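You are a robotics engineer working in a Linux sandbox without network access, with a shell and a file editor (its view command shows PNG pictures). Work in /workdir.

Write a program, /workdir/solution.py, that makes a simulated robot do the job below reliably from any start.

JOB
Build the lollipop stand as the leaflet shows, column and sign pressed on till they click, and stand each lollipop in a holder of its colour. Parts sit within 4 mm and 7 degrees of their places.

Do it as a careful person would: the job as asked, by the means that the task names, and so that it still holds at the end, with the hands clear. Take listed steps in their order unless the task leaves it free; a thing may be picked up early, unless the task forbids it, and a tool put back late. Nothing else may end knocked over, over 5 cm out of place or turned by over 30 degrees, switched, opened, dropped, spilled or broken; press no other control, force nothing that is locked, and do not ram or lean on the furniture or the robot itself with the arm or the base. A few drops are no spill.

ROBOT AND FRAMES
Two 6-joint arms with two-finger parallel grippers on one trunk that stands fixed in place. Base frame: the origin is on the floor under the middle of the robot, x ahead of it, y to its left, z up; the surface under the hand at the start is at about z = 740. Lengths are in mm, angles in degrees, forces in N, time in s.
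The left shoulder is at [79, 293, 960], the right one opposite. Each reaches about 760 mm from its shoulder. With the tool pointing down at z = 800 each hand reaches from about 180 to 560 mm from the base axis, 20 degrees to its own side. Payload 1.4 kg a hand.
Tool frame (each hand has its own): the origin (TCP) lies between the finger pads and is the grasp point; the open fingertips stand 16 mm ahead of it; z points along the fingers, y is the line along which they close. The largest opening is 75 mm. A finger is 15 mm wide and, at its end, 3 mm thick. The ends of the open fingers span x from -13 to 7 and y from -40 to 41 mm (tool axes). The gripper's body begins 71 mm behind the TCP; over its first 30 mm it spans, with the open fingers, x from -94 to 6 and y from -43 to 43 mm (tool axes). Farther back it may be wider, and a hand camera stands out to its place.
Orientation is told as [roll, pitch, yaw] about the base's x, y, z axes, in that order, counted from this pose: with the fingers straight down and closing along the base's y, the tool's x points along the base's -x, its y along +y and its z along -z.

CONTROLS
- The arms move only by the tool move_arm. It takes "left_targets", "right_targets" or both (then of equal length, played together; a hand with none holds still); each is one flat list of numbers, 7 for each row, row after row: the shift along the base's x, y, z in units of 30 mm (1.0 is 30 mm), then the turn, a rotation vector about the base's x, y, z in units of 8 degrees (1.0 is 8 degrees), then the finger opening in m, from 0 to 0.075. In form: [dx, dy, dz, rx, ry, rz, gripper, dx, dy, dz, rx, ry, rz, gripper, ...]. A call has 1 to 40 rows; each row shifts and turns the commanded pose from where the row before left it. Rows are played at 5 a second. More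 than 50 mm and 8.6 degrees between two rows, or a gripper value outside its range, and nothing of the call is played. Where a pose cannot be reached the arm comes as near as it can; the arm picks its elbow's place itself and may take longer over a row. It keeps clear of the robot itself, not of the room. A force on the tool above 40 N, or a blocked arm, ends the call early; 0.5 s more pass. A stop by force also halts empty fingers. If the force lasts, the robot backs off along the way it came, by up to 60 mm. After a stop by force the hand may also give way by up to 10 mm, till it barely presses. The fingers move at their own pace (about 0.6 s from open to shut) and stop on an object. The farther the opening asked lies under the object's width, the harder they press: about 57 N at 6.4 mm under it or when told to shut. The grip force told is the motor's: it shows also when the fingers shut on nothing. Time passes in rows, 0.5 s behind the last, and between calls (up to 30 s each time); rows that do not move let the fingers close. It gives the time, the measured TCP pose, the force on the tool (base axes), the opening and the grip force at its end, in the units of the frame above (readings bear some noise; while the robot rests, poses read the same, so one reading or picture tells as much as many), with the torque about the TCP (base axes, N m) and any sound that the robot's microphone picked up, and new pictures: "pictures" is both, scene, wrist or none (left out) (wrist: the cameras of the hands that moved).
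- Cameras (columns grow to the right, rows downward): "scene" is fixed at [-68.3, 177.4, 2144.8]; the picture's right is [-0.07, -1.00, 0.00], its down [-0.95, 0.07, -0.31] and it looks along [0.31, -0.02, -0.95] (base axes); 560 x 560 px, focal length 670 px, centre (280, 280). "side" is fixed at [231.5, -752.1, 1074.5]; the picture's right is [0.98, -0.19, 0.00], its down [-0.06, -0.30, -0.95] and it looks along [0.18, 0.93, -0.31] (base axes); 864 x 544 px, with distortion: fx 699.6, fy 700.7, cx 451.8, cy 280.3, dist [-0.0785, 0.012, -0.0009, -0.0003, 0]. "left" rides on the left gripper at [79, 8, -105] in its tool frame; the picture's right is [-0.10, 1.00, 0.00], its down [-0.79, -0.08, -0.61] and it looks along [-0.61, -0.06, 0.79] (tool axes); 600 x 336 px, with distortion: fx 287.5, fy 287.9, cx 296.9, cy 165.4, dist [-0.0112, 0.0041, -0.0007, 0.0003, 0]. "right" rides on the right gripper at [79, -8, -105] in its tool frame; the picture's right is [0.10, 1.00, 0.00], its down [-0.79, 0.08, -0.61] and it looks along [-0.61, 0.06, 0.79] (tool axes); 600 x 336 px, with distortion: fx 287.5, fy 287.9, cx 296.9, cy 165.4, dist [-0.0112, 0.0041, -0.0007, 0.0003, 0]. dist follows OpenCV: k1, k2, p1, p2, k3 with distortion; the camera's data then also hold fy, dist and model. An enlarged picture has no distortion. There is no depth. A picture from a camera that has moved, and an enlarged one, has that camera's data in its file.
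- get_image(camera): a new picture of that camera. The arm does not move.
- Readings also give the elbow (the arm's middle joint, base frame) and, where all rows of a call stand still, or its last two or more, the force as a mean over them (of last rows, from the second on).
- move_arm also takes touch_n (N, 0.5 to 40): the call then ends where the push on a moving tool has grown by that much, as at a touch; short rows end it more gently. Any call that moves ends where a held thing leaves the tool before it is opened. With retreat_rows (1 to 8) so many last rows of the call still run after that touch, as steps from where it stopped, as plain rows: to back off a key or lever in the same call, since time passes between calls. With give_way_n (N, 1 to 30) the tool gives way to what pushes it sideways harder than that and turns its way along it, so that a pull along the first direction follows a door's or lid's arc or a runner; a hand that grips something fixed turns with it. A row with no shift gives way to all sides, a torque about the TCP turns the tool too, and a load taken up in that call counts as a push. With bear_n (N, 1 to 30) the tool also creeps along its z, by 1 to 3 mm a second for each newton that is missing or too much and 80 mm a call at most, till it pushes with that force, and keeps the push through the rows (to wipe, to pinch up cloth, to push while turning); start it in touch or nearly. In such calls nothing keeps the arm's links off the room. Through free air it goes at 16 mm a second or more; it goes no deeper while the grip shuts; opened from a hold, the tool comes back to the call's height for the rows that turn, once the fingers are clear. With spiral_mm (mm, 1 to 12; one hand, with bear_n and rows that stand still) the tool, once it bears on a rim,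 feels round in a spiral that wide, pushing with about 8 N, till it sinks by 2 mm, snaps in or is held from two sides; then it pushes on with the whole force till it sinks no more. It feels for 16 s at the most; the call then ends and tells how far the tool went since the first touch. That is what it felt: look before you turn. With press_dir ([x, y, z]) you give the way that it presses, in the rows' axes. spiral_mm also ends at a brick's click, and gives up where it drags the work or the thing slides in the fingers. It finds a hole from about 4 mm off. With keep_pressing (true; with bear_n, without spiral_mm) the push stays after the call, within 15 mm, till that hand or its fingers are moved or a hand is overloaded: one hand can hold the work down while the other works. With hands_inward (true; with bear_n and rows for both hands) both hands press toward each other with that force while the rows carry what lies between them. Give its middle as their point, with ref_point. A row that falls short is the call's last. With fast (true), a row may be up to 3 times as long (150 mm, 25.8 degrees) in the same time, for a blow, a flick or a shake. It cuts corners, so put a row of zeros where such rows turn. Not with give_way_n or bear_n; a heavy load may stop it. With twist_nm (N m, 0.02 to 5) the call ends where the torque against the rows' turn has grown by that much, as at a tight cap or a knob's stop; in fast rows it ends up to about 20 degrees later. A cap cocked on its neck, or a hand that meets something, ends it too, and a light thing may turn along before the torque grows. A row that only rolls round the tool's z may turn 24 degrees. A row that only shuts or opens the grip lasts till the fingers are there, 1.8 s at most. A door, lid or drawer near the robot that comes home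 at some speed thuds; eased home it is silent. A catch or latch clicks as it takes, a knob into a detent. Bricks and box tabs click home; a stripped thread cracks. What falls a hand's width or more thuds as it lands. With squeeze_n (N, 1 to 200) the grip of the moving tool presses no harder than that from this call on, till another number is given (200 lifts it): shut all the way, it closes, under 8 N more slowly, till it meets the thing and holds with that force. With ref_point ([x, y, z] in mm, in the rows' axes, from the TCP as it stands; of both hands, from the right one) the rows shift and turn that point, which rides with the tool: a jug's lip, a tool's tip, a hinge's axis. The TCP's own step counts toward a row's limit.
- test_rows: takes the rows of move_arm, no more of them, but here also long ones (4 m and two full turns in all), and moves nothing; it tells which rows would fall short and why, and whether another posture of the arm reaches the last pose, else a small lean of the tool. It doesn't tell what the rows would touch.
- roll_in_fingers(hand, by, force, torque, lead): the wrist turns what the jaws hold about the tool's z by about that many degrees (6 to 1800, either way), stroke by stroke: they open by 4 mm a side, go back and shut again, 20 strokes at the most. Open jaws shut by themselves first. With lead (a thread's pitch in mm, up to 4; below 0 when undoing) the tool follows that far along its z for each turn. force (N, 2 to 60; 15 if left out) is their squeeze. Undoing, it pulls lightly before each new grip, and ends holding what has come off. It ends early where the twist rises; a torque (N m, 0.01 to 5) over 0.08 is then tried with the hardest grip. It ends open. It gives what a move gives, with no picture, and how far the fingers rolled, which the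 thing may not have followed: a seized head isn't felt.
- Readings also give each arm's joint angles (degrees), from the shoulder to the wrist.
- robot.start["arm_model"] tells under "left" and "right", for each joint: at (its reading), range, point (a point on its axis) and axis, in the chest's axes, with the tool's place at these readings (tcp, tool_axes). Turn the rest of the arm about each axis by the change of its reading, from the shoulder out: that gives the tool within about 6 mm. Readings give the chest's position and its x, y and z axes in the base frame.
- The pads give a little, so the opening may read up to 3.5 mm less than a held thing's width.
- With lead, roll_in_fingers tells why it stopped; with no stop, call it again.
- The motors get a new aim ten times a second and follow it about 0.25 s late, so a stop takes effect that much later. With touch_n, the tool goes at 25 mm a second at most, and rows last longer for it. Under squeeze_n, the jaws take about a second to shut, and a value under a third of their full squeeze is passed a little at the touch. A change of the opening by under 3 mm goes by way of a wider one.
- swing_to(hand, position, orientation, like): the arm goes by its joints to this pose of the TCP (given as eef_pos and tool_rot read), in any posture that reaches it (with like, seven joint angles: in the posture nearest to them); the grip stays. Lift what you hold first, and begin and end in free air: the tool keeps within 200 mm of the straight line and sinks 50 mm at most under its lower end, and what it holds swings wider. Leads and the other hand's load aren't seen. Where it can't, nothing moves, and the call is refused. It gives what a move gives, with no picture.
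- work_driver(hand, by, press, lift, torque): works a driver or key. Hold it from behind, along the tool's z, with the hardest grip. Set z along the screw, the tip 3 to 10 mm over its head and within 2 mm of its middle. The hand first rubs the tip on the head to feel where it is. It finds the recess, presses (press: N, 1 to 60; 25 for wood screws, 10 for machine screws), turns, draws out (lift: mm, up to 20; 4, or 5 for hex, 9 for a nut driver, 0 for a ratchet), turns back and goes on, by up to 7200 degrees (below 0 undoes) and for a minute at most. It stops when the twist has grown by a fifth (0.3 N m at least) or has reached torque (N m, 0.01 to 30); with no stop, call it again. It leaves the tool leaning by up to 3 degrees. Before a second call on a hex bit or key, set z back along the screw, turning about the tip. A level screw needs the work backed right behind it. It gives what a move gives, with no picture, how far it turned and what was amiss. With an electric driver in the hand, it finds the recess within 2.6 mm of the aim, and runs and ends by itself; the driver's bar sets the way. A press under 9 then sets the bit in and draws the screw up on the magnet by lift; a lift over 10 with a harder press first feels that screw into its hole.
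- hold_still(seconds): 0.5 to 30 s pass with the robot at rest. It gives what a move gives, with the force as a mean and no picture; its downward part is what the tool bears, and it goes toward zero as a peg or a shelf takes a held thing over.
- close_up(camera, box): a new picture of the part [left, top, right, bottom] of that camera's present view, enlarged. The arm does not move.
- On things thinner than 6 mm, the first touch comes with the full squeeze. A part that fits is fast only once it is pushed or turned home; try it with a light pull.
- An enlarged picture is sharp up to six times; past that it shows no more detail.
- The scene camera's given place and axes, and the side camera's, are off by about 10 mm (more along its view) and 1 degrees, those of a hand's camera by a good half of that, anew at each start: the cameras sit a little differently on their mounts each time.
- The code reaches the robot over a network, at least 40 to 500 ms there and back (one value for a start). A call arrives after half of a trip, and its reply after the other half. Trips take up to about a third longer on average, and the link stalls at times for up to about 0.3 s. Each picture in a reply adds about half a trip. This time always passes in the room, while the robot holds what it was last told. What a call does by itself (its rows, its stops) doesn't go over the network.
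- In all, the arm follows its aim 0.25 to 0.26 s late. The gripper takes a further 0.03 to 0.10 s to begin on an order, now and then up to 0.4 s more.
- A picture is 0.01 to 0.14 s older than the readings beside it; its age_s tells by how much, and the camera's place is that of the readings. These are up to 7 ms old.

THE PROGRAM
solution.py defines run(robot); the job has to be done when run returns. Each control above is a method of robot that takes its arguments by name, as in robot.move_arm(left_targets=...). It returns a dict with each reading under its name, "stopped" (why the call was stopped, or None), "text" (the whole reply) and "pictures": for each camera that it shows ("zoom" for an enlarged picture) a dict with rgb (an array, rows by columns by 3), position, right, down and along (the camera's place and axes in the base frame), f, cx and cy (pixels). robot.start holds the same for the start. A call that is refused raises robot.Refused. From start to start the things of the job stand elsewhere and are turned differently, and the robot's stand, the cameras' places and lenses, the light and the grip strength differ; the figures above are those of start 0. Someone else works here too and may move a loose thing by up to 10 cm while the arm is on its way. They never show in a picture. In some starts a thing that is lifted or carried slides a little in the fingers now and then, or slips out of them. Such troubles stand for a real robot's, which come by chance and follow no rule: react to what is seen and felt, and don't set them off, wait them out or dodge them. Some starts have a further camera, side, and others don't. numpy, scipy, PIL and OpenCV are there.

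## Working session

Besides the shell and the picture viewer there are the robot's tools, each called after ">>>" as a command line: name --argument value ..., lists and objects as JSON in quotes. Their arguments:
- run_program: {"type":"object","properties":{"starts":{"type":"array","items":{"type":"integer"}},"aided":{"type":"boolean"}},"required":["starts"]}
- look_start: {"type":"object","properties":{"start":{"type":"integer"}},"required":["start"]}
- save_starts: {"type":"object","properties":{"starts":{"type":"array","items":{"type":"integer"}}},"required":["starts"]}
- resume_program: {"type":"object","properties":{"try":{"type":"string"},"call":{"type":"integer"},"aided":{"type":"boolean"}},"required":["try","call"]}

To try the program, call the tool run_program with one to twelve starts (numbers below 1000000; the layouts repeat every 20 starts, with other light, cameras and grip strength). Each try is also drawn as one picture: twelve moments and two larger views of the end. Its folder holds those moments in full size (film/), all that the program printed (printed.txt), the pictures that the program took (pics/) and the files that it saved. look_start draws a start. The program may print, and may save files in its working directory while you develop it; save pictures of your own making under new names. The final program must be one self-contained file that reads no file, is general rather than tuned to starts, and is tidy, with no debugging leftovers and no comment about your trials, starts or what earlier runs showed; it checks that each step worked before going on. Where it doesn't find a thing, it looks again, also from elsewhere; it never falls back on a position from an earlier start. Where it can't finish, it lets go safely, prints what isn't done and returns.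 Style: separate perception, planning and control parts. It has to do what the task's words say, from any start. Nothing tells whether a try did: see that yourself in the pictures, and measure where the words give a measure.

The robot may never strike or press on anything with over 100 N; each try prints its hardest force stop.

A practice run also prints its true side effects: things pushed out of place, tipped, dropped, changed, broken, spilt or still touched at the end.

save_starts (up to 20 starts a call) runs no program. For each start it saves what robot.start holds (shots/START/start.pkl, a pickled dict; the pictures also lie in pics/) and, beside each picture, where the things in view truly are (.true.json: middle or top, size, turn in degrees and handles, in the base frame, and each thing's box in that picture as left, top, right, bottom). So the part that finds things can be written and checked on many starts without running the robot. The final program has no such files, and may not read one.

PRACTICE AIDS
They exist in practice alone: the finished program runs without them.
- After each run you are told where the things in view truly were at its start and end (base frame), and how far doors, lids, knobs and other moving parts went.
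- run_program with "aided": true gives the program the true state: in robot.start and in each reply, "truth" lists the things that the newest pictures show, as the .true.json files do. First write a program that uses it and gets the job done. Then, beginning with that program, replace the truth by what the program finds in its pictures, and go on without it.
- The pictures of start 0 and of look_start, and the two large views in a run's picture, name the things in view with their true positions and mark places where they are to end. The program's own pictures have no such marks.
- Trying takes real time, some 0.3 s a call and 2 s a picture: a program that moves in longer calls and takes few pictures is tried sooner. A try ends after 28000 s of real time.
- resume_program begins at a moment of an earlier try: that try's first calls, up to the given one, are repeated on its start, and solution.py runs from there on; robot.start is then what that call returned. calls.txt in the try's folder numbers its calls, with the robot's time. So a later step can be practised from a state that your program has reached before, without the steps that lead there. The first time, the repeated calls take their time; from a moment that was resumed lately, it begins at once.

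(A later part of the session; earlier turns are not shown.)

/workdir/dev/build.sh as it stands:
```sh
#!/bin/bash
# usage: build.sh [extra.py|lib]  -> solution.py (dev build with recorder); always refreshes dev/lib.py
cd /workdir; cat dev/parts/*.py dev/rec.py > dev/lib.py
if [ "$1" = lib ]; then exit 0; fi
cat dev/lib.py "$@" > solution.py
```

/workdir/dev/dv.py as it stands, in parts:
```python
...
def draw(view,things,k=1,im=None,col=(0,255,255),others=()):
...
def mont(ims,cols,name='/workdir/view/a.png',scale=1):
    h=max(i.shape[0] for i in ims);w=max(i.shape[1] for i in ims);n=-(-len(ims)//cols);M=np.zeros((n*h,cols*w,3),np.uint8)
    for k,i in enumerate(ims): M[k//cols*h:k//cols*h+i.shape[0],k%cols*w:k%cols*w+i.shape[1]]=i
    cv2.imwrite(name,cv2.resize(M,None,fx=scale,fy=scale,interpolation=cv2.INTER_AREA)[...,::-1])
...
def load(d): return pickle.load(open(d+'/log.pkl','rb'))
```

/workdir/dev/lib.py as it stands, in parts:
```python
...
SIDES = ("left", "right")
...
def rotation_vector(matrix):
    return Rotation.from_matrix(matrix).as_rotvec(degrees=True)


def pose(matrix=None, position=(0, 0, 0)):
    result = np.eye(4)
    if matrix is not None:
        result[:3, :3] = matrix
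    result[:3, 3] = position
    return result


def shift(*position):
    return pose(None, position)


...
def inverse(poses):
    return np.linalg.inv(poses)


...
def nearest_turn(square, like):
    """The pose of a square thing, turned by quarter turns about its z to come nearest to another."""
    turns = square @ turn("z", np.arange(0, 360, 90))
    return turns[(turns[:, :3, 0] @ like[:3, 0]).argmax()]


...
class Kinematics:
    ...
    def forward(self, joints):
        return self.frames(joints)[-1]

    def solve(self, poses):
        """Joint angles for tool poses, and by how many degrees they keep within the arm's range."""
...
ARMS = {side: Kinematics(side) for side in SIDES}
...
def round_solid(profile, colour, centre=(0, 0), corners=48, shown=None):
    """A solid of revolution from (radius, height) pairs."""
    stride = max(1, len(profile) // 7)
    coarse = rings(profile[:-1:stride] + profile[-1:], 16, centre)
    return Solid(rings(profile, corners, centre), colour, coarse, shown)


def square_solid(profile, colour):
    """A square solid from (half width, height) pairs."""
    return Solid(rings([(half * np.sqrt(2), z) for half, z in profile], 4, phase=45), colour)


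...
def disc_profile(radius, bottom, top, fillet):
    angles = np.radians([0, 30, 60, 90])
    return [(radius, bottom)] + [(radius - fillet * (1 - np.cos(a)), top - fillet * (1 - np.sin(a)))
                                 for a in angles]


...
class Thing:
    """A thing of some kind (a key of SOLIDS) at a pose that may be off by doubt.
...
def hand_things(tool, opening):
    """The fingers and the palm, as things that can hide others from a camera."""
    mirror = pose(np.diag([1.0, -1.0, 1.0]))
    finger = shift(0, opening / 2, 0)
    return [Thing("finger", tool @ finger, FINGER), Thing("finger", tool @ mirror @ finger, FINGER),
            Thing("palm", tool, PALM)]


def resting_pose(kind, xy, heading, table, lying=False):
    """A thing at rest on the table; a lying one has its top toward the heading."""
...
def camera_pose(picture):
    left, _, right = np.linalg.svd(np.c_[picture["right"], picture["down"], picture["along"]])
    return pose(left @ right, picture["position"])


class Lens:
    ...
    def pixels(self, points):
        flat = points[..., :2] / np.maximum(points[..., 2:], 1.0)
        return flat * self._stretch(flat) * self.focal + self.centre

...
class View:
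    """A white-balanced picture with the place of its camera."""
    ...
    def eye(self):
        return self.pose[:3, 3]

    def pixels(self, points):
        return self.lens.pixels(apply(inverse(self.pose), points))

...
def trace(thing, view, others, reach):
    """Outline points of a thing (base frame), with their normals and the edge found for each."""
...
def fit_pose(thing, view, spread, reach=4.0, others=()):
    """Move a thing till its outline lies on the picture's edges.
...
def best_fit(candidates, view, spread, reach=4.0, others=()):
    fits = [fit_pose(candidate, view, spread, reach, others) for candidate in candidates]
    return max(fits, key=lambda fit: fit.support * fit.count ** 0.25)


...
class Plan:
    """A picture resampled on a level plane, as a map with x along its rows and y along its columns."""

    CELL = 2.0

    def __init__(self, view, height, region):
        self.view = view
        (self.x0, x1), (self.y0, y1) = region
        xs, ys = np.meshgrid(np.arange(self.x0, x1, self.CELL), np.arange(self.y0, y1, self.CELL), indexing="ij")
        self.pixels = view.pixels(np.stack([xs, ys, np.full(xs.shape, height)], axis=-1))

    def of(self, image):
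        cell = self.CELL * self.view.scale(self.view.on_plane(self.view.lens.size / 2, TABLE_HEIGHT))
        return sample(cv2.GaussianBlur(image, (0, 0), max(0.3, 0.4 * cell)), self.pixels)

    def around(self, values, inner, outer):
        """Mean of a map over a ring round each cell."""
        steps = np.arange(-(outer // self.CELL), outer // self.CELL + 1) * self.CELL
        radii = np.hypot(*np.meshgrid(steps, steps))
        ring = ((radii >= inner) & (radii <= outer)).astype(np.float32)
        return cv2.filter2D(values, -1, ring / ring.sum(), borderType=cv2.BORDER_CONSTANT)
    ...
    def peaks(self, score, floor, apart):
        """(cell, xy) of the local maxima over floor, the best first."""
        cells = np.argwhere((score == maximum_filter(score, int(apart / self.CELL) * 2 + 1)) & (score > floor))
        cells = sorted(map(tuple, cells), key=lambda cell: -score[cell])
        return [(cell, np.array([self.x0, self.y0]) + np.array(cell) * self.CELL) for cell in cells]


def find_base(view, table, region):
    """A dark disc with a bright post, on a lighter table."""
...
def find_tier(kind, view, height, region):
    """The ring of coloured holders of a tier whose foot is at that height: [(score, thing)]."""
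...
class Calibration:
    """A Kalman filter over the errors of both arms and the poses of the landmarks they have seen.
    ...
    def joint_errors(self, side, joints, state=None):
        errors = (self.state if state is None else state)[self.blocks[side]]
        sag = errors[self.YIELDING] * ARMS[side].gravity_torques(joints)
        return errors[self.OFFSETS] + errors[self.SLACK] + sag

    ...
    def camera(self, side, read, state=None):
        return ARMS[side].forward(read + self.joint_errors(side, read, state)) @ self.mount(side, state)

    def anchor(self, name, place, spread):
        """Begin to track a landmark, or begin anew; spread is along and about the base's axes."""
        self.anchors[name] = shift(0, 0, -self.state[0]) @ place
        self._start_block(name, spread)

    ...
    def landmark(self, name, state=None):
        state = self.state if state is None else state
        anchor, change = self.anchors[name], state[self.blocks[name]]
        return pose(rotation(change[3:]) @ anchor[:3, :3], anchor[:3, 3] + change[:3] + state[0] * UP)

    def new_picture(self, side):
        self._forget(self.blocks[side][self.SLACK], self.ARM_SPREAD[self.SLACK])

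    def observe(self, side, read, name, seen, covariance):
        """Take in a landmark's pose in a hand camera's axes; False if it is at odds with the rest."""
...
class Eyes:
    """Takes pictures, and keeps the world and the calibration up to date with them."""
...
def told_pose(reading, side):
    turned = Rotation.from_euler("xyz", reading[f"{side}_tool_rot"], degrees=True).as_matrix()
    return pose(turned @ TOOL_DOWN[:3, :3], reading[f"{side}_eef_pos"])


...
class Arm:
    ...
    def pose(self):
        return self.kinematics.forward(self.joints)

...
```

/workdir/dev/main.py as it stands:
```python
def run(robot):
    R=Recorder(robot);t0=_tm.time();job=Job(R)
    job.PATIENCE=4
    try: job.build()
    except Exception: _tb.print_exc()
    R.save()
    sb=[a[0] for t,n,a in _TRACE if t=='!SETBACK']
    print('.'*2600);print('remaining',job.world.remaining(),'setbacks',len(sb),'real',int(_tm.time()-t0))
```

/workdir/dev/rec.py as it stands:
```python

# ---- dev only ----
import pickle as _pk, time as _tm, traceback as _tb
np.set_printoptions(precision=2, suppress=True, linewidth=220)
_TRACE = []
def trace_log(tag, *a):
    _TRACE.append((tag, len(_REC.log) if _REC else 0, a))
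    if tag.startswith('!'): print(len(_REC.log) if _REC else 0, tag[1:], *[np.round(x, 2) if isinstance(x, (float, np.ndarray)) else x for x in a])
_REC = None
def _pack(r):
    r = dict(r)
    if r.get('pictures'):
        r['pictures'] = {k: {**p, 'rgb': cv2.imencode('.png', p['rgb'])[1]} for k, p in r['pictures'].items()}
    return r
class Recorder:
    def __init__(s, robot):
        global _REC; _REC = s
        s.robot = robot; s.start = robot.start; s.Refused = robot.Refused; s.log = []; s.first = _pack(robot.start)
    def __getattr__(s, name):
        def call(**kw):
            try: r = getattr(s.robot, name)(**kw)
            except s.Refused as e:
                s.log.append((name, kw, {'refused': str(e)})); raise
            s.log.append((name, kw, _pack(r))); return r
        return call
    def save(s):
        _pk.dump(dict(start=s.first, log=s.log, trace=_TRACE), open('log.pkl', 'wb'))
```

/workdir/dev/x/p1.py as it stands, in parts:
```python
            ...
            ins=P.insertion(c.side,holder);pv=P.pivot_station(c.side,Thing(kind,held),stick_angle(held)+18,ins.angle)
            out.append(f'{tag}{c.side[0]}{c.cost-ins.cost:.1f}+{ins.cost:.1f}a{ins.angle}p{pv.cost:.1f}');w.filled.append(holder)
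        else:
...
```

```bash
cd /workdir && sed -i 's/a{ins.angle}p/a{ins.angle:.0f}p/' dev/x/p1.py; export OMP_NUM_THREADS=1 OPENBLAS_NUM_THREADS=1; (python dev/x/p1.py 2 3 4 5 6 7 8 9 10 > /tmp/p1a.txt 2>&1 &); python dev/x/p1.py 11 12 13 14 15 16 17 18 19 > /tmp/p1b.txt 2>&1; sleep 15; cat /tmp/p1a.txt /tmp/p1b.txt
```

```text
2 [480. 120.] 58s large tier l0.3 column l0.7 Rl2.0+0.5a20p2.5 Rr0.2+0.6a30p0.6 Rr0.1+0.6a30p0.6 Rl0.1+0.1a20p1.8 Gl1.7+0.6a20p3.0 Gl0.3+0.3a20p2.0 Gl0.1+0.1a20p1.8 Gr0.2+0.3a25p0.6 small tier r6.0 Pl1.0+0.6a30p1.3 Pl0.1+0.4a25p1.3 Pl0.1+0.3a25p1.3 Pl0.3+0.3a25p1.3 sign r3.3
3 [480. 120.] 51s large tier l0.4 column l0.8 Rl0.1+0.5a20p1.8 Rr0.1+0.6a30p0.6 Rr0.1+0.6a30p0.6 Rl0.1+0.1a20p1.8 Gl0.2+0.6a20p1.8 G~l11[374. 152.]>[350. 180.] Gl0.1+0.3a20p1.8 Gl0.1+0.1a20p1.8 Gr0.1+0.3a25p0.6 small tier r5.6 Pl0.1+0.6a30p1.3 Pl0.1+0.4a25p1.3 Pr0.2+1.6a40p0.6 Pl0.6+0.3a25p1.3 sign r3.1
4 [380.  70.] 67s large tier l0.2 column l0.5 Rr0.6+0.2a20p1.2 R~r10[246. -15.]>[290. -60.] Rl0.2+0.1a20p2.3 Rr1.2+0.1a20p1.2 Rl0.2+0.1a20p2.3 Gl1.6+0.2a20p2.2 G~l10[243. 134.]>[440. 210.] Gl0.1+0.1a20p2.3 Gl0.1+0.1a20p2.3 Gr0.5+0.1a20p1.2 small tier r1.0 Pr0.2+0.6a30p1.2 Pl0.8+0.3a20p2.3 Pr1.6+0.3a25p1.2 Pl0.8+0.2a20p2.3 sign r1.0
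5 [480.  20.] 31s large tier l0.5 column l0.8 Rl0.1+1.7a35p0.6 Rr0.1+0.2a20p0.8 Rr0.1+0.2a20p0.8 R~r9[363.  -4.]>[350. -30.] Rl0.2+0.2a20p1.2 Gr0.1+0.5a25p0.6 Gl0.1+0.4a25p1.0 Gl0.3+0.2a20p1.2 Gl0.1+0.1a20p1.2 small tier r1.8 Pr0.1+1.2a35p0.7 Pl0.1+0.8a30p1.0 Pr0.1+0.6a30p1.0 Pl0.1+0.4a25p1.0 sign r1.5
6 [380. -30.] 78s large tier l0.3 column l0.4 Rr2.2+0.2a20p2.9 R~r10[ 236. -116.]>[ 320. -150.] Rl0.8+0.1a20p2.2 Rr0.1+0.1a20p2.4 Rr0.1+0.1a20p2.4 Gl0.1+0.2a20p1.5 G~l9[312.  97.]>[320.  90.] Gr0.1+0.1a20p2.4 Gl0.5+0.1a20p1.8 Gl0.1+0.2a20p1.5 small tier r0.5 Pl0.2+0.3a25p2.0 Pr0.5+0.3a25p2.3 Pl0.8+0.3a25p2.2 Pr0.2+0.2a20p8.4 sign r0.6
7 [530.  70.] 22s large tier l0.9 column l1.3 Rl0.4+3.3a45p0.6 Rr0.1+0.6a30p0.6 Rl0.1+0.2a20p0.8 Rr0.1+0.6a30p0.6 Gr2.7+1.7a40p0.6 Gl0.1+0.7a30p0.6 Gl0.1+0.3a25p0.6 G~r10[427.  93.]>[370.   0.] Gl0.2+0.2a20p0.8 small tier r5.3 Pr0.2+3.1a45p0.6 Pl0.5+1.2a35p0.6 Pr0.1+1.7a40p0.6 Pl0.1+0.6a25p0.6 sign r3.2
8 [430. 170.] 22s large tier l0.6 column l0.3 Rl0.1+0.1a20p1.4 Rr0.1+0.6a30p0.6 Rr0.1+0.6a30p0.6 Rl0.1+0.1a20p1.4 Gl0.2+0.2a20p1.4 Gl0.1+0.1a20p1.4 Gl0.1+0.1a20p1.4 Gr1.7+0.4a25p0.7 small tier l0.6 Pl0.1+0.3a25p1.0 Pl0.5+0.3a20p1.4 Pl0.1+0.2a20p1.4 Pl0.1+0.2a20p1.4 sign r3.3
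9 [530. 170.] 25s large tier l0.5 column l0.4 Rl1.3+3.0a25p0.7 Rr0.1+1.7a40p0.6 Rl0.1+0.2a20p1.2 Rl0.8+0.1a20p1.2 Gl0.1+2.4a40p0.7 Gl0.1+0.5a25p0.7 Gl0.2+0.2a20p1.1 Gr0.3+1.2a35p0.6 [FAIL small tier [231. 134.] on={'left': 0.0, 'right': 0.0}] Pl0.2+1.0a35p0.7 Pl0.1+0.8a30p0.8 Pl1.2+0.4a25p0.8 Pl0.6+0.3a25p0.9 sign r5.6
10 [530. 120.] 15s large tier l0.4 column l1.3 Rl0.1+3.2a45p0.6 Rr0.1+1.1a35p0.6 Rl0.2+0.2a20p0.8 Rr0.1+1.0a35p0.6 Gr0.1+2.5a45p0.6 Gl0.1+0.6a25p0.6 Gl0.1+0.2a20p0.8 Gl0.2+0.2a20p0.8 small tier l1.1 Pl0.6+1.2a35p0.6 Pl0.3+1.0a35p0.6 Pl0.1+0.6a30p0.6 Pl0.2+0.4a25p0.6 sign r4.4
11 [430.  20.] 81s large tier l0.3 column l0.4 Rl0.1+0.5a20p2.0 Rr0.2+0.2a20p0.8 Rr0.1+0.1a20p1.2 R~l9[292. -35.]>[410. 210.] Rl0.1+0.1a20p2.0 Gr0.1+0.3a25p1.2 Gl0.1+0.2a20p2.0 Gl0.1+0.1a20p2.0 Gl0.2+0.1a20p1.9 small tier r0.9 Pr0.2+0.6a30p1.5 Pl0.1+0.4a25p2.6 Pr0.3+0.3a25p1.5 Pl0.1+0.3a25p3.4 sign r1.0
12 [380.  70.] 73s large tier l0.2 column l0.4 R~r10[ 249. -281.]>[350. -90.] Rr0.1+0.2a20p1.2 R~l9[308. -36.]>[380. 270.] Rl0.2+0.1a20p2.2 R~r9[ 271. -231.]>[290. -30.] Rl0.1+0.1a20p2.3 Rl0.1+0.1a20p2.3 Gl2.3+0.2a20p2.2 Gl0.8+0.1a20p2.3 Gl0.1+0.1a20p2.3 Gr0.1+0.1a20p1.2 small tier r0.9 Pr0.3+0.6a30p1.2 Pl1.6+0.3a20p2.2 Pr4.2+0.3a25p1.2 Pl0.5+0.2a20p2.3 sign r1.1
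13 [530. 120.] 15s large tier l0.9 column l6.4 Rl0.1+3.2a45p0.6 Rr0.1+1.1a35p0.6 Rl0.1+0.2a20p0.8 Rr0.2+1.0a35p0.6 Gr0.5+2.5a45p0.6 Gl0.6+0.6a25p0.6 Gl0.1+0.2a20p0.8 Gl0.1+0.2a20p0.8 small tier l6.2 Pl0.5+1.2a35p0.6 Pl0.1+1.0a35p0.6 Pr0.2+2.5a45p0.6 Pl0.1+0.4a25p0.6 sign r4.7
14 [480.  70.] 43s large tier l0.4 column l0.4 Rl0.1+1.4a35p0.9 Rr0.1+0.3a25p0.6 Rr1.6+0.3a25p0.7 R~l10[463. -40.]>[320.  90.] Rl0.3+0.1a20p1.4 Gr0.1+0.8a30p0.6 Gl0.1+0.3a25p1.4 Gl0.1+0.2a20p1.4 Gl0.3+0.1a20p1.4 [FAIL small tier [584. -90.] on={'left': 0.0, 'right': 0.0}] Pl0.6+0.9a30p1.4 Pl0.1+0.6a30p1.4 Pr0.8+1.0a30p0.6 Pl0.1+0.3a25p1.4 sign l1.8
15 [480. 170.] 36s large tier l0.3 column l0.4 Rl2.0+0.3a20p1.5 Rr0.1+1.0a35p0.6 Rl0.1+0.1a20p1.4 Rl0.1+0.1a20p1.4 Gl0.1+0.3a20p1.4 Gl0.3+0.2a20p1.4 Gl0.8+0.2a20p1.5 Gr0.1+0.6a30p0.6 small tier l3.1 Pl0.7+0.4a25p1.2 Pl0.3+0.3a25p1.1 Pl0.2+0.3a25p1.0 Pl0.1+0.3a20p1.4 sign l3.8
16 [480. -30.] 36s large tier l1.0 column l1.1 Rr0.1+1.6a35p0.6 Rl0.1+0.2a20p0.8 Rr0.5+0.2a20p1.2 Rr2.2+0.2a20p1.2 Gl0.1+0.6a30p0.6 Gr0.2+0.3a25p1.2 Gl0.1+0.1a20p0.8 Gr3.1+0.1a20p1.2 small tier r1.2 Pl0.1+1.3a35p0.6 Pr0.1+0.8a30p1.2 Pl0.1+0.6a30p1.0 Pr0.1+0.3a25p1.2 sign r1.1
17 [530.  20.] 37s large tier l0.9 column l1.2 Rr0.1+4.2a50p1.1 Rr0.1+0.4a25p1.1 Rl0.1+0.3a25p0.6 Rr0.1+0.3a25p1.1 Gr0.3+1.2a35p1.2 Gl0.1+0.9a30p0.6 Gr0.2+0.3a20p1.2 Gl0.1+0.2a20p0.8 small tier r3.0 Pr0.3+2.2a40p1.2 Pl0.1+1.7a40p0.6 Pr0.1+1.1a35p1.1 Pl0.1+0.8a30p0.6 sign l2.1
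18 [430.  20.] 59s large tier l0.4 column l0.4 R~r10[ 315. -350.]>[290.  60.] Rl0.2+0.5a20p1.9 Rr0.2+0.2a20p0.8 Rr0.2+0.1a20p1.2 Rl0.3+0.1a20p2.1 G~r10[ 384. -449.]>[350. -90.] Gr0.1+0.3a25p1.2 Gl0.1+0.2a20p2.0 Gl0.1+0.1a20p2.0 Gl0.3+0.1a20p2.1 small tier r0.9 Pr0.1+0.6a30p1.5 Pl0.2+0.4a25p2.6 Pr1.1+0.3a25p1.5 Pl0.1+0.3a25p3.4 sign r1.0
19 [380.  20.] 75s large tier l0.3 column l0.4 R~r11[ 318. -279.]>[ 350. -150.] Rl0.1+0.2a20p2.2 Rr4.3+0.1a20p1.7 Rr0.1+0.1a20p1.6 R~l10[244. -28.]>[410. 150.] Rl0.1+0.1a20p2.2 Gr1.6+0.1a20p1.8 Gl0.5+0.1a20p4.4 Gl0.1+0.1a20p2.2 Gl0.3+0.1a20p3.7 small tier r0.6 P~l9[322. -96.]>[350. 180.] Pr1.2+0.3a25p2.3 Pl0.2+0.3a25p4.6 Pl0.5+0.3a25p8.3 Pl0.3+0.2a20pinf sign r0.6
```

```bash
cd /workdir && dev/build.sh dev/main.py
```

```text
(no output)
```

>>> run_program --starts '[0]' --aided true

```text
start 0: the program crashed; ended at 172 s after 73 calls; force stops 0; side effects: none; picture: runs/009_start0/film.png
truly, at the start (base frame, mm): large stand tier middle [467.0, 355.0, 752.0], turned -90.0 degrees; small stand tier middle [464.0, -91.0, 752.0], turned 174.0 degrees; cherry lollipop middle [341.0, -138.0, 748.0], turned -92.0 degrees; apple lollipop middle [266.0, 191.0, 748.0], turned -76.0 degrees; cherry lollipop middle [316.0, 525.0, 748.0], turned -82.0 degrees; apple lollipop middle [268.0, 605.0, 748.0], turned -78.0 degrees; cherry lollipop middle [272.0, 70.0, 748.0], turned -118.0 degrees; apple lollipop middle [274.0, 471.0, 748.0], turned -91.0 degrees; cherry lollipop middle [312.0, -197.0, 748.0], turned -91.0 degrees; apple lollipop middle [350.0, -271.0, 748.0], turned -74.0 degrees; grape lollipop middle [304.0, -73.0, 748.0], turned -87.0 degrees; grape lollipop middle [291.0, 338.0, 748.0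], turned -56.0 degrees; grape lollipop middle [335.0, -20.0, 748.0], turned -87.0 degrees; grape lollipop middle [263.0, 417.0, 748.0], turned -81.0 degrees; stand column middle [429.0, 482.0, 806.0], turned 46.0 degrees; stand sign middle [588.0, -174.0, 802.0], turned 106.0 degrees
truly, at the end (base frame, mm): large stand tier middle [467.0, 355.0, 752.0], turned -90.0 degrees; small stand tier middle [464.0, -91.0, 752.0], turned 174.0 degrees; cherry lollipop middle [341.0, -138.0, 748.0], turned -92.0 degrees; apple lollipop middle [266.0, 191.0, 748.0], turned -76.0 degrees; cherry lollipop middle [316.0, 525.0, 748.0], turned -82.0 degrees; apple lollipop middle [268.0, 605.0, 748.0], turned -78.0 degrees; cherry lollipop middle [272.0, 70.0, 748.0], turned -118.0 degrees; apple lollipop middle [274.0, 471.0, 748.0], turned -91.0 degrees; cherry lollipop middle [312.0, -197.0, 748.0], turned -91.0 degrees; apple lollipop middle [350.0, -271.0, 748.0], turned -74.0 degrees; grape lollipop middle [304.0, -73.0, 748.0], turned -87.0 degrees; grape lollipop middle [291.0, 338.0, 748.0], turned -56.0 degrees; grape lollipop middle [335.0, -20.0, 748.0], turned -87.0 degrees; grape lollipop middle [263.0, 417.0, 748.0], turned -81.0 degrees; stand column middle [429.0, 482.0, 806.0], turned 46.0 degrees; stand sign middle [588.0, -174.0, 802.0], turned 106.0 degrees
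ind the parts
27 measure large tier 0.97 300 [-0.32  4.08  0.04]
27 observe left large tier 0.07 [ 0.02  0.01  0.04  0.06 -0.1   0.  ]
29 measure large tier 0.95 321 [ 0.33 -0.34 -0.19]
29 observe left large tier 0.21 [ 0.34 -0.34 -0.19 -0.11 -0.06 -0.04]
31 measure large tier 0.98 375 [-0.1   2.37  0.06]
31 observe left large tier 2.69 [-0.1   2.37  0.06  0.06 -0.09  0.3 ]
33 measure large tier 0.98 347 [-0.4  -0.99  0.17]
33 observe left large tier 1.07 [-0.39 -1.    0.17 -0.11  0.2  -0.16]
35 measure base 0.14 37 [ 1.31  2.21 -1.13]
37 measure base 0.13 32 [-1.31 -1.25 -0.03]
37 SETBACK the left camera did not find the parts
45 measure large tier 0.98 310 [1.25 0.98 0.08]
45 observe left large tier 0.14 [ 0.01  0.03  0.08  0.13 -0.07  0.  ]
47 measure large tier 0.93 319 [ 0.62 -0.54  0.28]
47 observe left large tier 0.52 [ 0.62 -0.54  0.28 -0.14 -0.06  0.03]
49 measure large tier 0.97 372 [-0.13  1.61 -0.17]
49 observe left large tier 1.63 [-0.13  1.61 -0.17  0.04 -0.01  0.28]
51 measure large tier 0.97 348 [-0.17 -0.91 -0.03]
51 observe left large tier 0.78 [-0.17 -0.91 -0.04 -0.08  0.15 -0.16]
53 measure base 0.14 39 [-3.88 -3.79  3.86]
55 measure base 0.14 36 [-5.3  -4.91  5.49]
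55 SETBACK the left camera did not find the parts
63 measure large tier 0.99 305 [-0.58  1.1   0.12]
63 observe left large tier 0.09 [ 0.01  0.02  0.12  0.09 -0.05  0.  ]
65 measure large tier 0.94 316 [ 1.22 -0.1  -0.14]
65 observe left large tier 0.99 [ 1.22 -0.1  -0.14 -0.05 -0.15 -0.03]
67 measure large tier 0.98 373 [-0.38  1.5  -0.25]
67 observe left large tier 1.73 [-0.38  1.5  -0.25  0.01  0.01  0.3 ]
69 measure large tier 0.95 465 [-4.09 -0.69  1.96]
69 observe left large tier 8.44 [-4.01 -0.69  1.96 -0.03  0.05 -0.12]
71 measure base 0.08 17 [-0.41 -0.37  0.81]
73 measure base 0.1 21 [-1.57 -1.81 -2.52]
73 SETBACK the left camera did not find the parts
Traceback (most recent call last):
  File "solution.py", line 2169, in run
    R.save()
    ~~~~~~^^
  File "solution.py", line 2163, in save
    _pk.dump(dict(start=s.first, log=s.log, trace=_TRACE), open('log.pkl', 'wb'))
    ~~~~~~~~^^^^^^^^^^^^^^^^^^^^^^^^^^^^^^^^^^^^^^^^^^^^^^^^^^^^^^^^^^^^^^^^^^^^^
_pickle.PicklingError: Can't pickle <class '<run_path>.Thing'>: import of module '<run_path>' failed
```

```bash
cd /workdir && python - <<'E'
s=open('dev/rec.py').read()
s=s.replace("    _TRACE.append((tag, len(_REC.log) if _REC else 0, a))","    a = tuple((x.kind, x.pose.copy()) if isinstance(x, Thing) else str(x) if isinstance(x, Exception) else x for x in a)\n    _TRACE.append((tag, len(_REC.log) if _REC else 0, a))")
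open('dev/rec.py','w').write(s)
E
ls runs/009_start0 runs/009_start0/pics | head -80; head -30 runs/009_start0/printed.txt
```

```text
runs/009_start0:
calls.txt
film
film.png
log.pkl
pics
printed.txt
solution.py

runs/009_start0/pics:
000_left.json
000_left.png
000_right.json
000_right.png
000_scene.json
000_scene.png
000_side.json
000_side.png
004_scene.json
004_scene.png
005_zoom.json
005_zoom.png
006_zoom.json
006_zoom.png
007_zoom.json
007_zoom.png
008_zoom.json
008_zoom.png
011_zoom.json
011_zoom.png
014_zoom.json
014_zoom.png
017_zoom.json
017_zoom.png
019_zoom.json
019_zoom.png
022_zoom.json
022_zoom.png
024_zoom.json
024_zoom.png
027_scene.json
027_scene.png
028_zoom.json
028_zoom.png
029_zoom.json
029_zoom.png
030_zoom.json
030_zoom.png
031_zoom.json
031_zoom.png
034_zoom.json
034_zoom.png
037_zoom.json
037_zoom.png
040_zoom.json
040_zoom.png
042_zoom.json
042_zoom.png
045_zoom.json
045_zoom.png
047_zoom.json
047_zoom.png
050_scene.json
050_scene.png
051_zoom.json
051_zoom.png
052_zoom.json
052_zoom.png
053_zoom.json
053_zoom.png
054_zoom.json
054_zoom.png
057_zoom.json
057_zoom.png
060_zoom.json
060_zoom.png
063_zoom.json
063_zoom.png
065_zoom.json
065_zoom.png
9 measure large tier 0.95 284 [ 3.57 24.63 -0.1 ]
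9 observe left large tier 0.33 [ 0.22  0.04 -0.15  0.21 -1.06  0.  ]
11 measure large tier 0.95 314 [-1.04  3.92  0.26]
11 observe left large tier 0.94 [-1.05  3.9   0.27 -0.38 -0.43  0.07]
13 measure large tier 0.99 374 [-0.76 -0.15 -0.15]
13 observe left large tier 0.25 [-0.76 -0.15 -0.15  0.02  0.19  0.11]
15 measure large tier 0.97 347 [-1.46 -2.54  0.97]
15 observe left large tier 4.67 [-1.41 -2.55  0.96 -0.09  0.18 -0.31]
17 measure base 0.15 39 [-2.84  1.2   4.13]
19 measure base 0.14 34 [ 0.42 -0.14 -0.8 ]
19 SETBACK the left camera did not find the parts
27 measure large tier 0.97 300 [-0.32  4.08  0.04]
27 observe left large tier 0.07 [ 0.02  0.01  0.04  0.06 -0.1   0.  ]
29 measure large tier 0.95 321 [ 0.33 -0.34 -0.19]
29 observe left large tier 0.21 [ 0.34 -0.34 -0.19 -0.11 -0.06 -0.04]
31 measure large tier 0.98 375 [-0.1   2.37  0.06]
31 observe left large tier 2.69 [-0.1   2.37  0.06  0.06 -0.09  0.3 ]
33 measure large tier 0.98 347 [-0.4  -0.99  0.17]
33 observe left large tier 1.07 [-0.39 -1.    0.17 -0.11  0.2  -0.16]
35 measure base 0.14 37 [ 1.31  2.21 -1.13]
37 measure base 0.13 32 [-1.31 -1.25 -0.03]
37 SETBACK the left camera did not find the parts
45 measure large tier 0.98 310 [1.25 0.98 0.08]
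45 observe left large tier 0.14 [ 0.01  0.03  0.08  0.13 -0.07  0.  ]
47 measure large tier 0.93 319 [ 0.62 -0.54  0.28]
47 observe left large tier 0.52 [ 0.62 -0.54  0.28 -0.14 -0.06  0.03]
49 measure large tier 0.97 372 [-0.13  1.61 -0.17]
49 observe left large tier 1.63 [-0.13  1.61 -0.17  0.04 -0.01  0.28]
51 measure large tier 0.97 348 [-0.17 -0.91 -0.03]
51 observe left large tier 0.78 [-0.17 -0.91 -0.04 -0.08  0.15 -0.16]
```

```bash
cd /workdir && python - <<'E'
import sys; sys.path.insert(0,'dev')
from dv import *
mont([cv2.imread(f'runs/009_start0/pics/{n}_zoom.png')[...,::-1] for n in ('019','022','024','047')],2)
E
```

```text
(no output)
```

View /workdir/view/a.png

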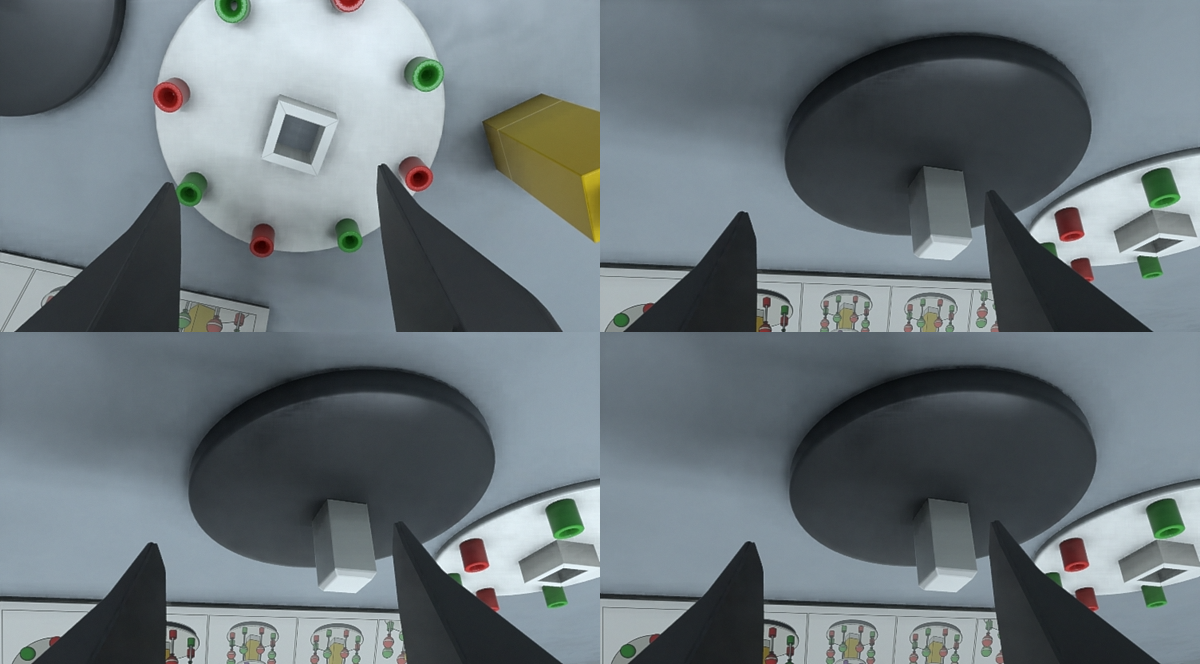

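```bash
cd /workdir && cat > /tmp/b.py <<'E'
import sys; sys.path.insert(0,'/workdir/dev')
from dv import *
p=json.load(open('runs/009_start0/pics/024_zoom.json'));p['rgb']=cv2.imread('runs/009_start0/pics/024_zoom.png')[...,::-1].copy()
print({k:v for k,v in p.items() if k!='rgb'})
p.setdefault('f',p.get('fx'))
v=View(p,camera_pose(p))
ims=[]
for h in (0,-18,18):
    b=find_base(v,740+h,((300,560),(40,300)));print(b and b.position)
    if b:
        f=fit_pose(b,v,(20,20,20,5,5,20),8);print(f.support,f.count,f.pose[:3,3])
        im=draw(v,[b],1,col=(255,0,0));ims.append(draw(v,[Thing('base',f.pose)],1,im))
mont(ims,2)
E
python /tmp/b.py
```

```text
{'position': [251.2, 71.2, 881.6], 'right': [-0.2897, 0.9562, 0.0422], 'down': [0.3729, 0.0721, 0.9251], 'along': [0.8815, 0.2837, -0.3774], 'f': 446.2, 'cx': 284.3, 'cy': 257.5, 'age_s': 0.033}
[428. 164. 740.]
0.669260700389105 172 [434.4  162.68 739.34]
[440. 168. 722.]
0.8188976377952756 208 [437.67 163.36 736.51]
[410. 158. 758.]
0.4355400696864111 125 [412.61 161.41 755.32]
```

View /workdir/view/a.png

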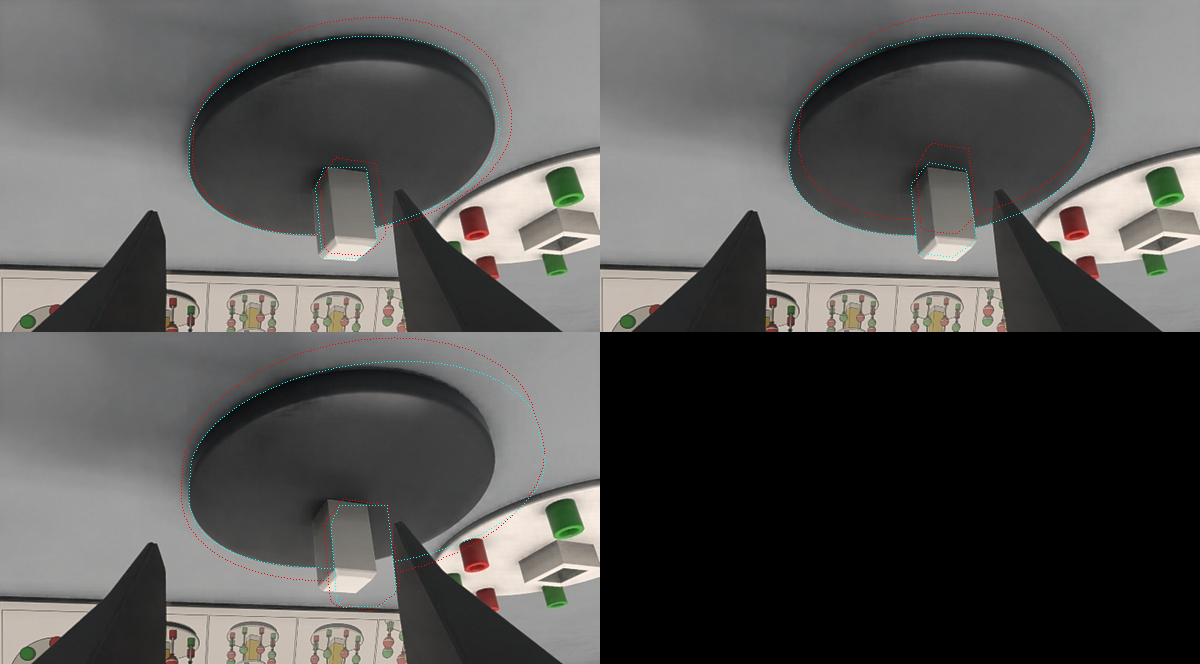

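```bash
cd /workdir && python - <<'E'
import re
f='dev/parts/20_perception.py';s=open(f).read()
s=s.replace('''    """A picture resampled on a level plane, as a map with x along its rows and y along its columns."""

    CELL = 2.0

    def __init__(self, view, height, region):
        self.view = view
        (self.x0, x1), (self.y0, y1) = region
        xs, ys = np.meshgrid(np.arange(self.x0, x1, self.CELL), np.arange(self.y0, y1, self.CELL), indexing="ij")
        self.pixels = view.pixels(np.stack([xs, ys, np.full(xs.shape, height)], axis=-1))
''','''    """A picture resampled on a level plane, as a map with x along its rows and y along its columns."""

    CELL, BORDER = 2.0, 96.0

    def __init__(self, view, height, region):
        self.view = view
        xs, ys = np.meshgrid(*(np.arange(low - self.BORDER, high + self.BORDER, self.CELL) for low, high in region),
                             indexing="ij")
        self.places = np.stack([xs, ys, np.full(xs.shape, height)], axis=-1)
        self.within = ((self.places[..., :2] >= np.min(region, 1)) & (self.places[..., :2] <= np.max(region, 1))).all(-1)
        self.pixels = view.pixels(self.places)
''')
s=s.replace('''        cells = np.argwhere((score == maximum_filter(score, int(apart / self.CELL) * 2 + 1)) & (score > floor))
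        cells = sorted(map(tuple, cells), key=lambda cell: -score[cell])
        return [(cell, np.array([self.x0, self.y0]) + np.array(cell) * self.CELL) for cell in cells]
''','''        tops = (score == maximum_filter(score, int(apart / self.CELL) * 2 + 1)) & (score > floor) & self.within
        cells = sorted(map(tuple, np.argwhere(tops)), key=lambda cell: -score[cell])
        return [(cell, self.places[cell][:2]) for cell in cells]
''')
open(f,'w').write(s)
E
dev/build.sh lib; cat > /tmp/b.py <<'E'
import sys; sys.path.insert(0,'/workdir/dev')
from dv import *
import lib
def pic(n):
    p=json.load(open(f'runs/009_start0/pics/{n}.json'));p['rgb']=cv2.imread(f'runs/009_start0/pics/{n}.png')[...,::-1].copy();return p
st=pickle.load(open('shots/0/start.pkl','rb'))
cal=Calibration({side: inverse(told_pose(st, side)) @ camera_pose(st["pictures"][side]) for side in SIDES})
cal.anchor('large tier',resting_pose('large tier',(467,355),0,740),Eyes.ON_TABLE)
def view(n):
    p=pic(n);cal.new_picture('left');q=ARMS['left'].solve(camera_pose(p)@inverse(cal.mounts['left']))[0];return q,View(p,cal.camera('left',q))
for n in ('011_zoom','014_zoom','017_zoom','019_zoom'):
    q,v=view(n);G=[t for h in(0,-18,18) for s,t in find_tier('large tier',v,740+h,((400,550),(280,430)))]
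    f=best_fit(G,v,(20,20,20,5,5,20),8);cal.observe('left',q,'large tier',inverse(v.pose)@nearest_turn(f.pose,np.eye(4)),f.covariance)
print(cal.landmark('large tier')[:3,3],cal.table)
q,v=view('024_zoom');b=find_base(v,cal.table,((370,490),(110,230)));print(b.position)
res=[]
for R in (77,78,79,80):
  for H in (10,12,14,16):
    for top in (56,58,60):
        so=[round_solid(disc_profile(R,0,H,3),'dark',corners=96),square_solid([(11,H),(11,top-3.3),(8.8,top)],'white')]
        f=fit_pose(Thing('base',b.pose,so),v,(20,20,3,1,1,5),6,hand_things(ARMS['left'].forward(q+cal.joint_errors('left',q)),75))
        P,N,E=trace(Thing('base',f.pose,so),v,[],2.5);e=((v.pixels(P)-E)*N).sum(1);res.append((np.nanmean(np.minimum(np.nan_to_num(np.abs(e),nan=1.5),1.5)),R,H,top,f.support,f.pose,so))
res.sort(key=lambda r:r[0])
for r in res[:8]: print(np.round(r[:5],2),r[5][:3,3],rotation_vector(r[5][:3,:3]))
mont([draw(v,[Thing('base',res[0][5],res[0][6])],2)],1)
E
python /tmp/b.py
```

```text
0 observe left large tier 0.31 [ 2.59 -2.34 -0.15  0.21 -1.06 -0.75]
0 observe left large tier 0.92 [-0.93  3.9   0.33 -0.38 -0.42  0.07]
0 observe left large tier 0.26 [-0.76 -0.17 -0.15  0.02  0.19  0.11]
0 observe left large tier 4.64 [-1.41 -2.55  0.94 -0.09  0.19 -0.31]
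[463.43 355.85 739.39] 739.3925443260687
[420.   168.   739.39]
[ 0.73 77.   16.   60.    0.66] [427.27 168.46 739.2 ] [-0.21 -0.18  1.81]
[ 0.74 77.   16.   58.    0.66] [427.3  168.47 739.11] [-0.15 -0.24  1.87]
[ 0.75 77.   14.   60.    0.67] [426.47 168.08 740.98] [ 0.09 -0.74  2.56]
[ 0.76 78.   16.   60.    0.68] [429.52 169.62 737.44] [-0.14 -0.31 -0.38]
[ 0.76 80.   12.   60.    0.66] [430.63 170.23 739.12] [ 0.05 -0.82 -0.76]
[ 0.76 77.   16.   56.    0.69] [427.28 168.46 739.08] [-0.12 -0.28  1.61]
[ 0.76 78.   16.   58.    0.68] [429.5  169.61 737.4 ] [-0.12 -0.34 -0.29]
[ 0.78 78.   14.   60.    0.64] [427.96 168.81 739.94] [-0.07 -0.5   1.14]
```

View /workdir/view/a.png

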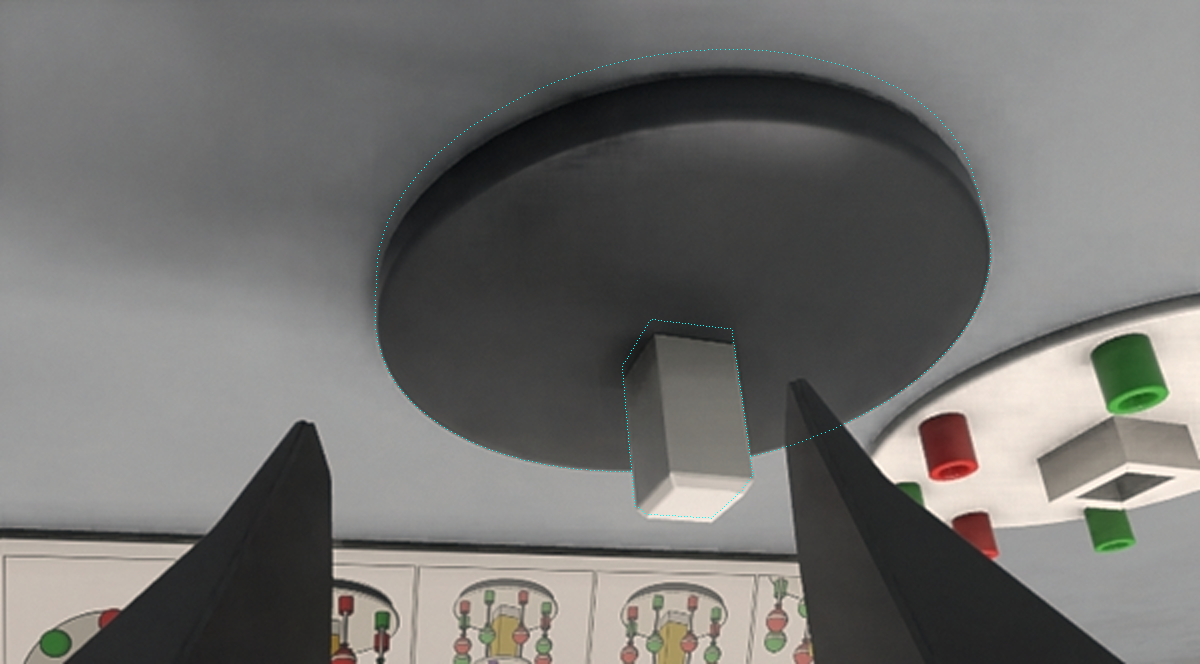

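```bash
cd /workdir && cat >> /tmp/b.py <<'E'
print('----')
def mk(R,H,top,fil=3): return [round_solid(disc_profile(R,0,H,fil),'dark',corners=96),square_solid([(11,H),(11,top-3.3),(8.8,top)],'white')]
hands=hand_things(ARMS['left'].forward(q+cal.joint_errors('left',q)),75)
res=[]
for R in (74,75,76,78,80):
  for H in (12,14,16):
    for top in (top0+H for top0 in(40,42,44)):
        so=mk(R,H,top)
        f=best_fit([Thing('base',shift(dx,dx*.3,dz)@b.pose,so) for dx,dz in((8,0),(16,0),(12,-5))],v,(30,30,30,5,5,10),6,hands)
        P,N,E=trace(Thing('base',f.pose,so),v,hands,2.5);e=((v.pixels(P)-E)*N).sum(1);res.append((np.nanmean(np.minimum(np.nan_to_num(np.abs(e),nan=1.5),1.5)),R,H,top,f.support,f.pose,so))
res.sort(key=lambda r:r[0])
for r in res[:8]: print(np.round(r[:5],2),r[5][:3,3],rotation_vector(r[5][:3,:3]))
mont([draw(v,[Thing('base',res[0][5],res[0][6])],2)],1)
E
sed -i 's/^for R in (77,78,79,80):/for R in (78,):/' /tmp/b.py; python /tmp/b.py | sed -n '/----/,$p'
```

```text
----
[ 0.39 76.   12.   56.    0.88] [425.87 167.88 744.99] [-0.68  0.51  2.34]
[ 0.41 78.   12.   52.    0.83] [430.43 170.23 741.65] [-0.68  0.38 -2.01]
[ 0.42 74.   12.   54.    0.87] [421.11 165.42 748.56] [-0.72  0.68  6.07]
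[ 0.42 78.   12.   56.    0.83] [430.38 170.19 741.72] [-0.69  0.4  -1.75]
[ 0.42 76.   12.   54.    0.83] [425.77 167.82 745.11] [-0.7   0.53  2.76]
[ 0.43 78.   12.   54.    0.82] [430.43 170.22 741.66] [-0.68  0.4  -1.7 ]
[ 0.43 76.   12.   52.    0.82] [425.81 167.84 745.07] [-0.69  0.52  2.68]
[ 0.44 75.   12.   56.    0.84] [423.56 166.69 746.69] [-0.67  0.58  4.83]
```

View /workdir/view/a.png

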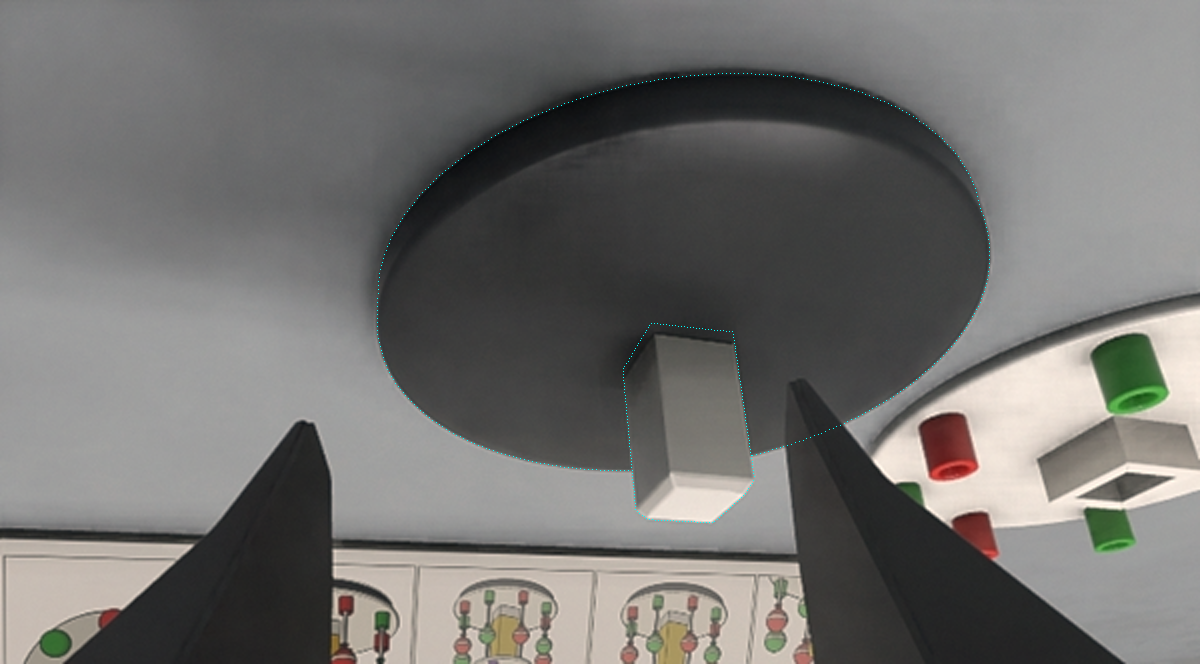

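```bash
cd /workdir && python - <<'E'
s=open('/tmp/b.py').read()
s=s.replace("for R in (74,75,76,78,80):\n  for H in (12,14,16):\n    for top in (top0+H for top0 in(40,42,44)):\n        so=mk(R,H,top)","for R in (76,78,80):\n  for H in (14,15,16):\n    for top in (3,5,7,9,11):\n        so=mk(R,H,H+42,top)")
open('/tmp/b.py','w').write(s)
E
python /tmp/b.py | sed -n '/----/,$p'
```

```text
----
[ 0.35 78.   16.    7.    0.93] [430.29 170.15 740.45] [-1.19  1.36 -1.47]
[ 0.37 76.   14.    5.    0.9 ] [425.7  167.79 744.53] [-0.96  1.03  1.95]
[ 0.41 78.   14.    5.    0.83] [430.37 170.19 741.07] [-0.94  0.86 -1.86]
[ 0.42 80.   14.    5.    0.82] [435.02 172.6  737.62] [-0.94  0.68 -8.27]
[ 0.42 76.   15.    5.    0.87] [426.09 167.99 743.53] [-1.11  1.33  1.71]
[ 0.43 80.   15.    5.    0.83] [435.25 172.73 736.8 ] [-1.16  0.98 -8.59]
[ 0.43 78.   16.    9.    0.93] [430.07 170.06 741.12] [-1.01  1.1  -0.72]
[ 0.44 80.   16.    7.    0.85] [434.92 172.55 737.02] [-1.22  1.17 -6.43]
```

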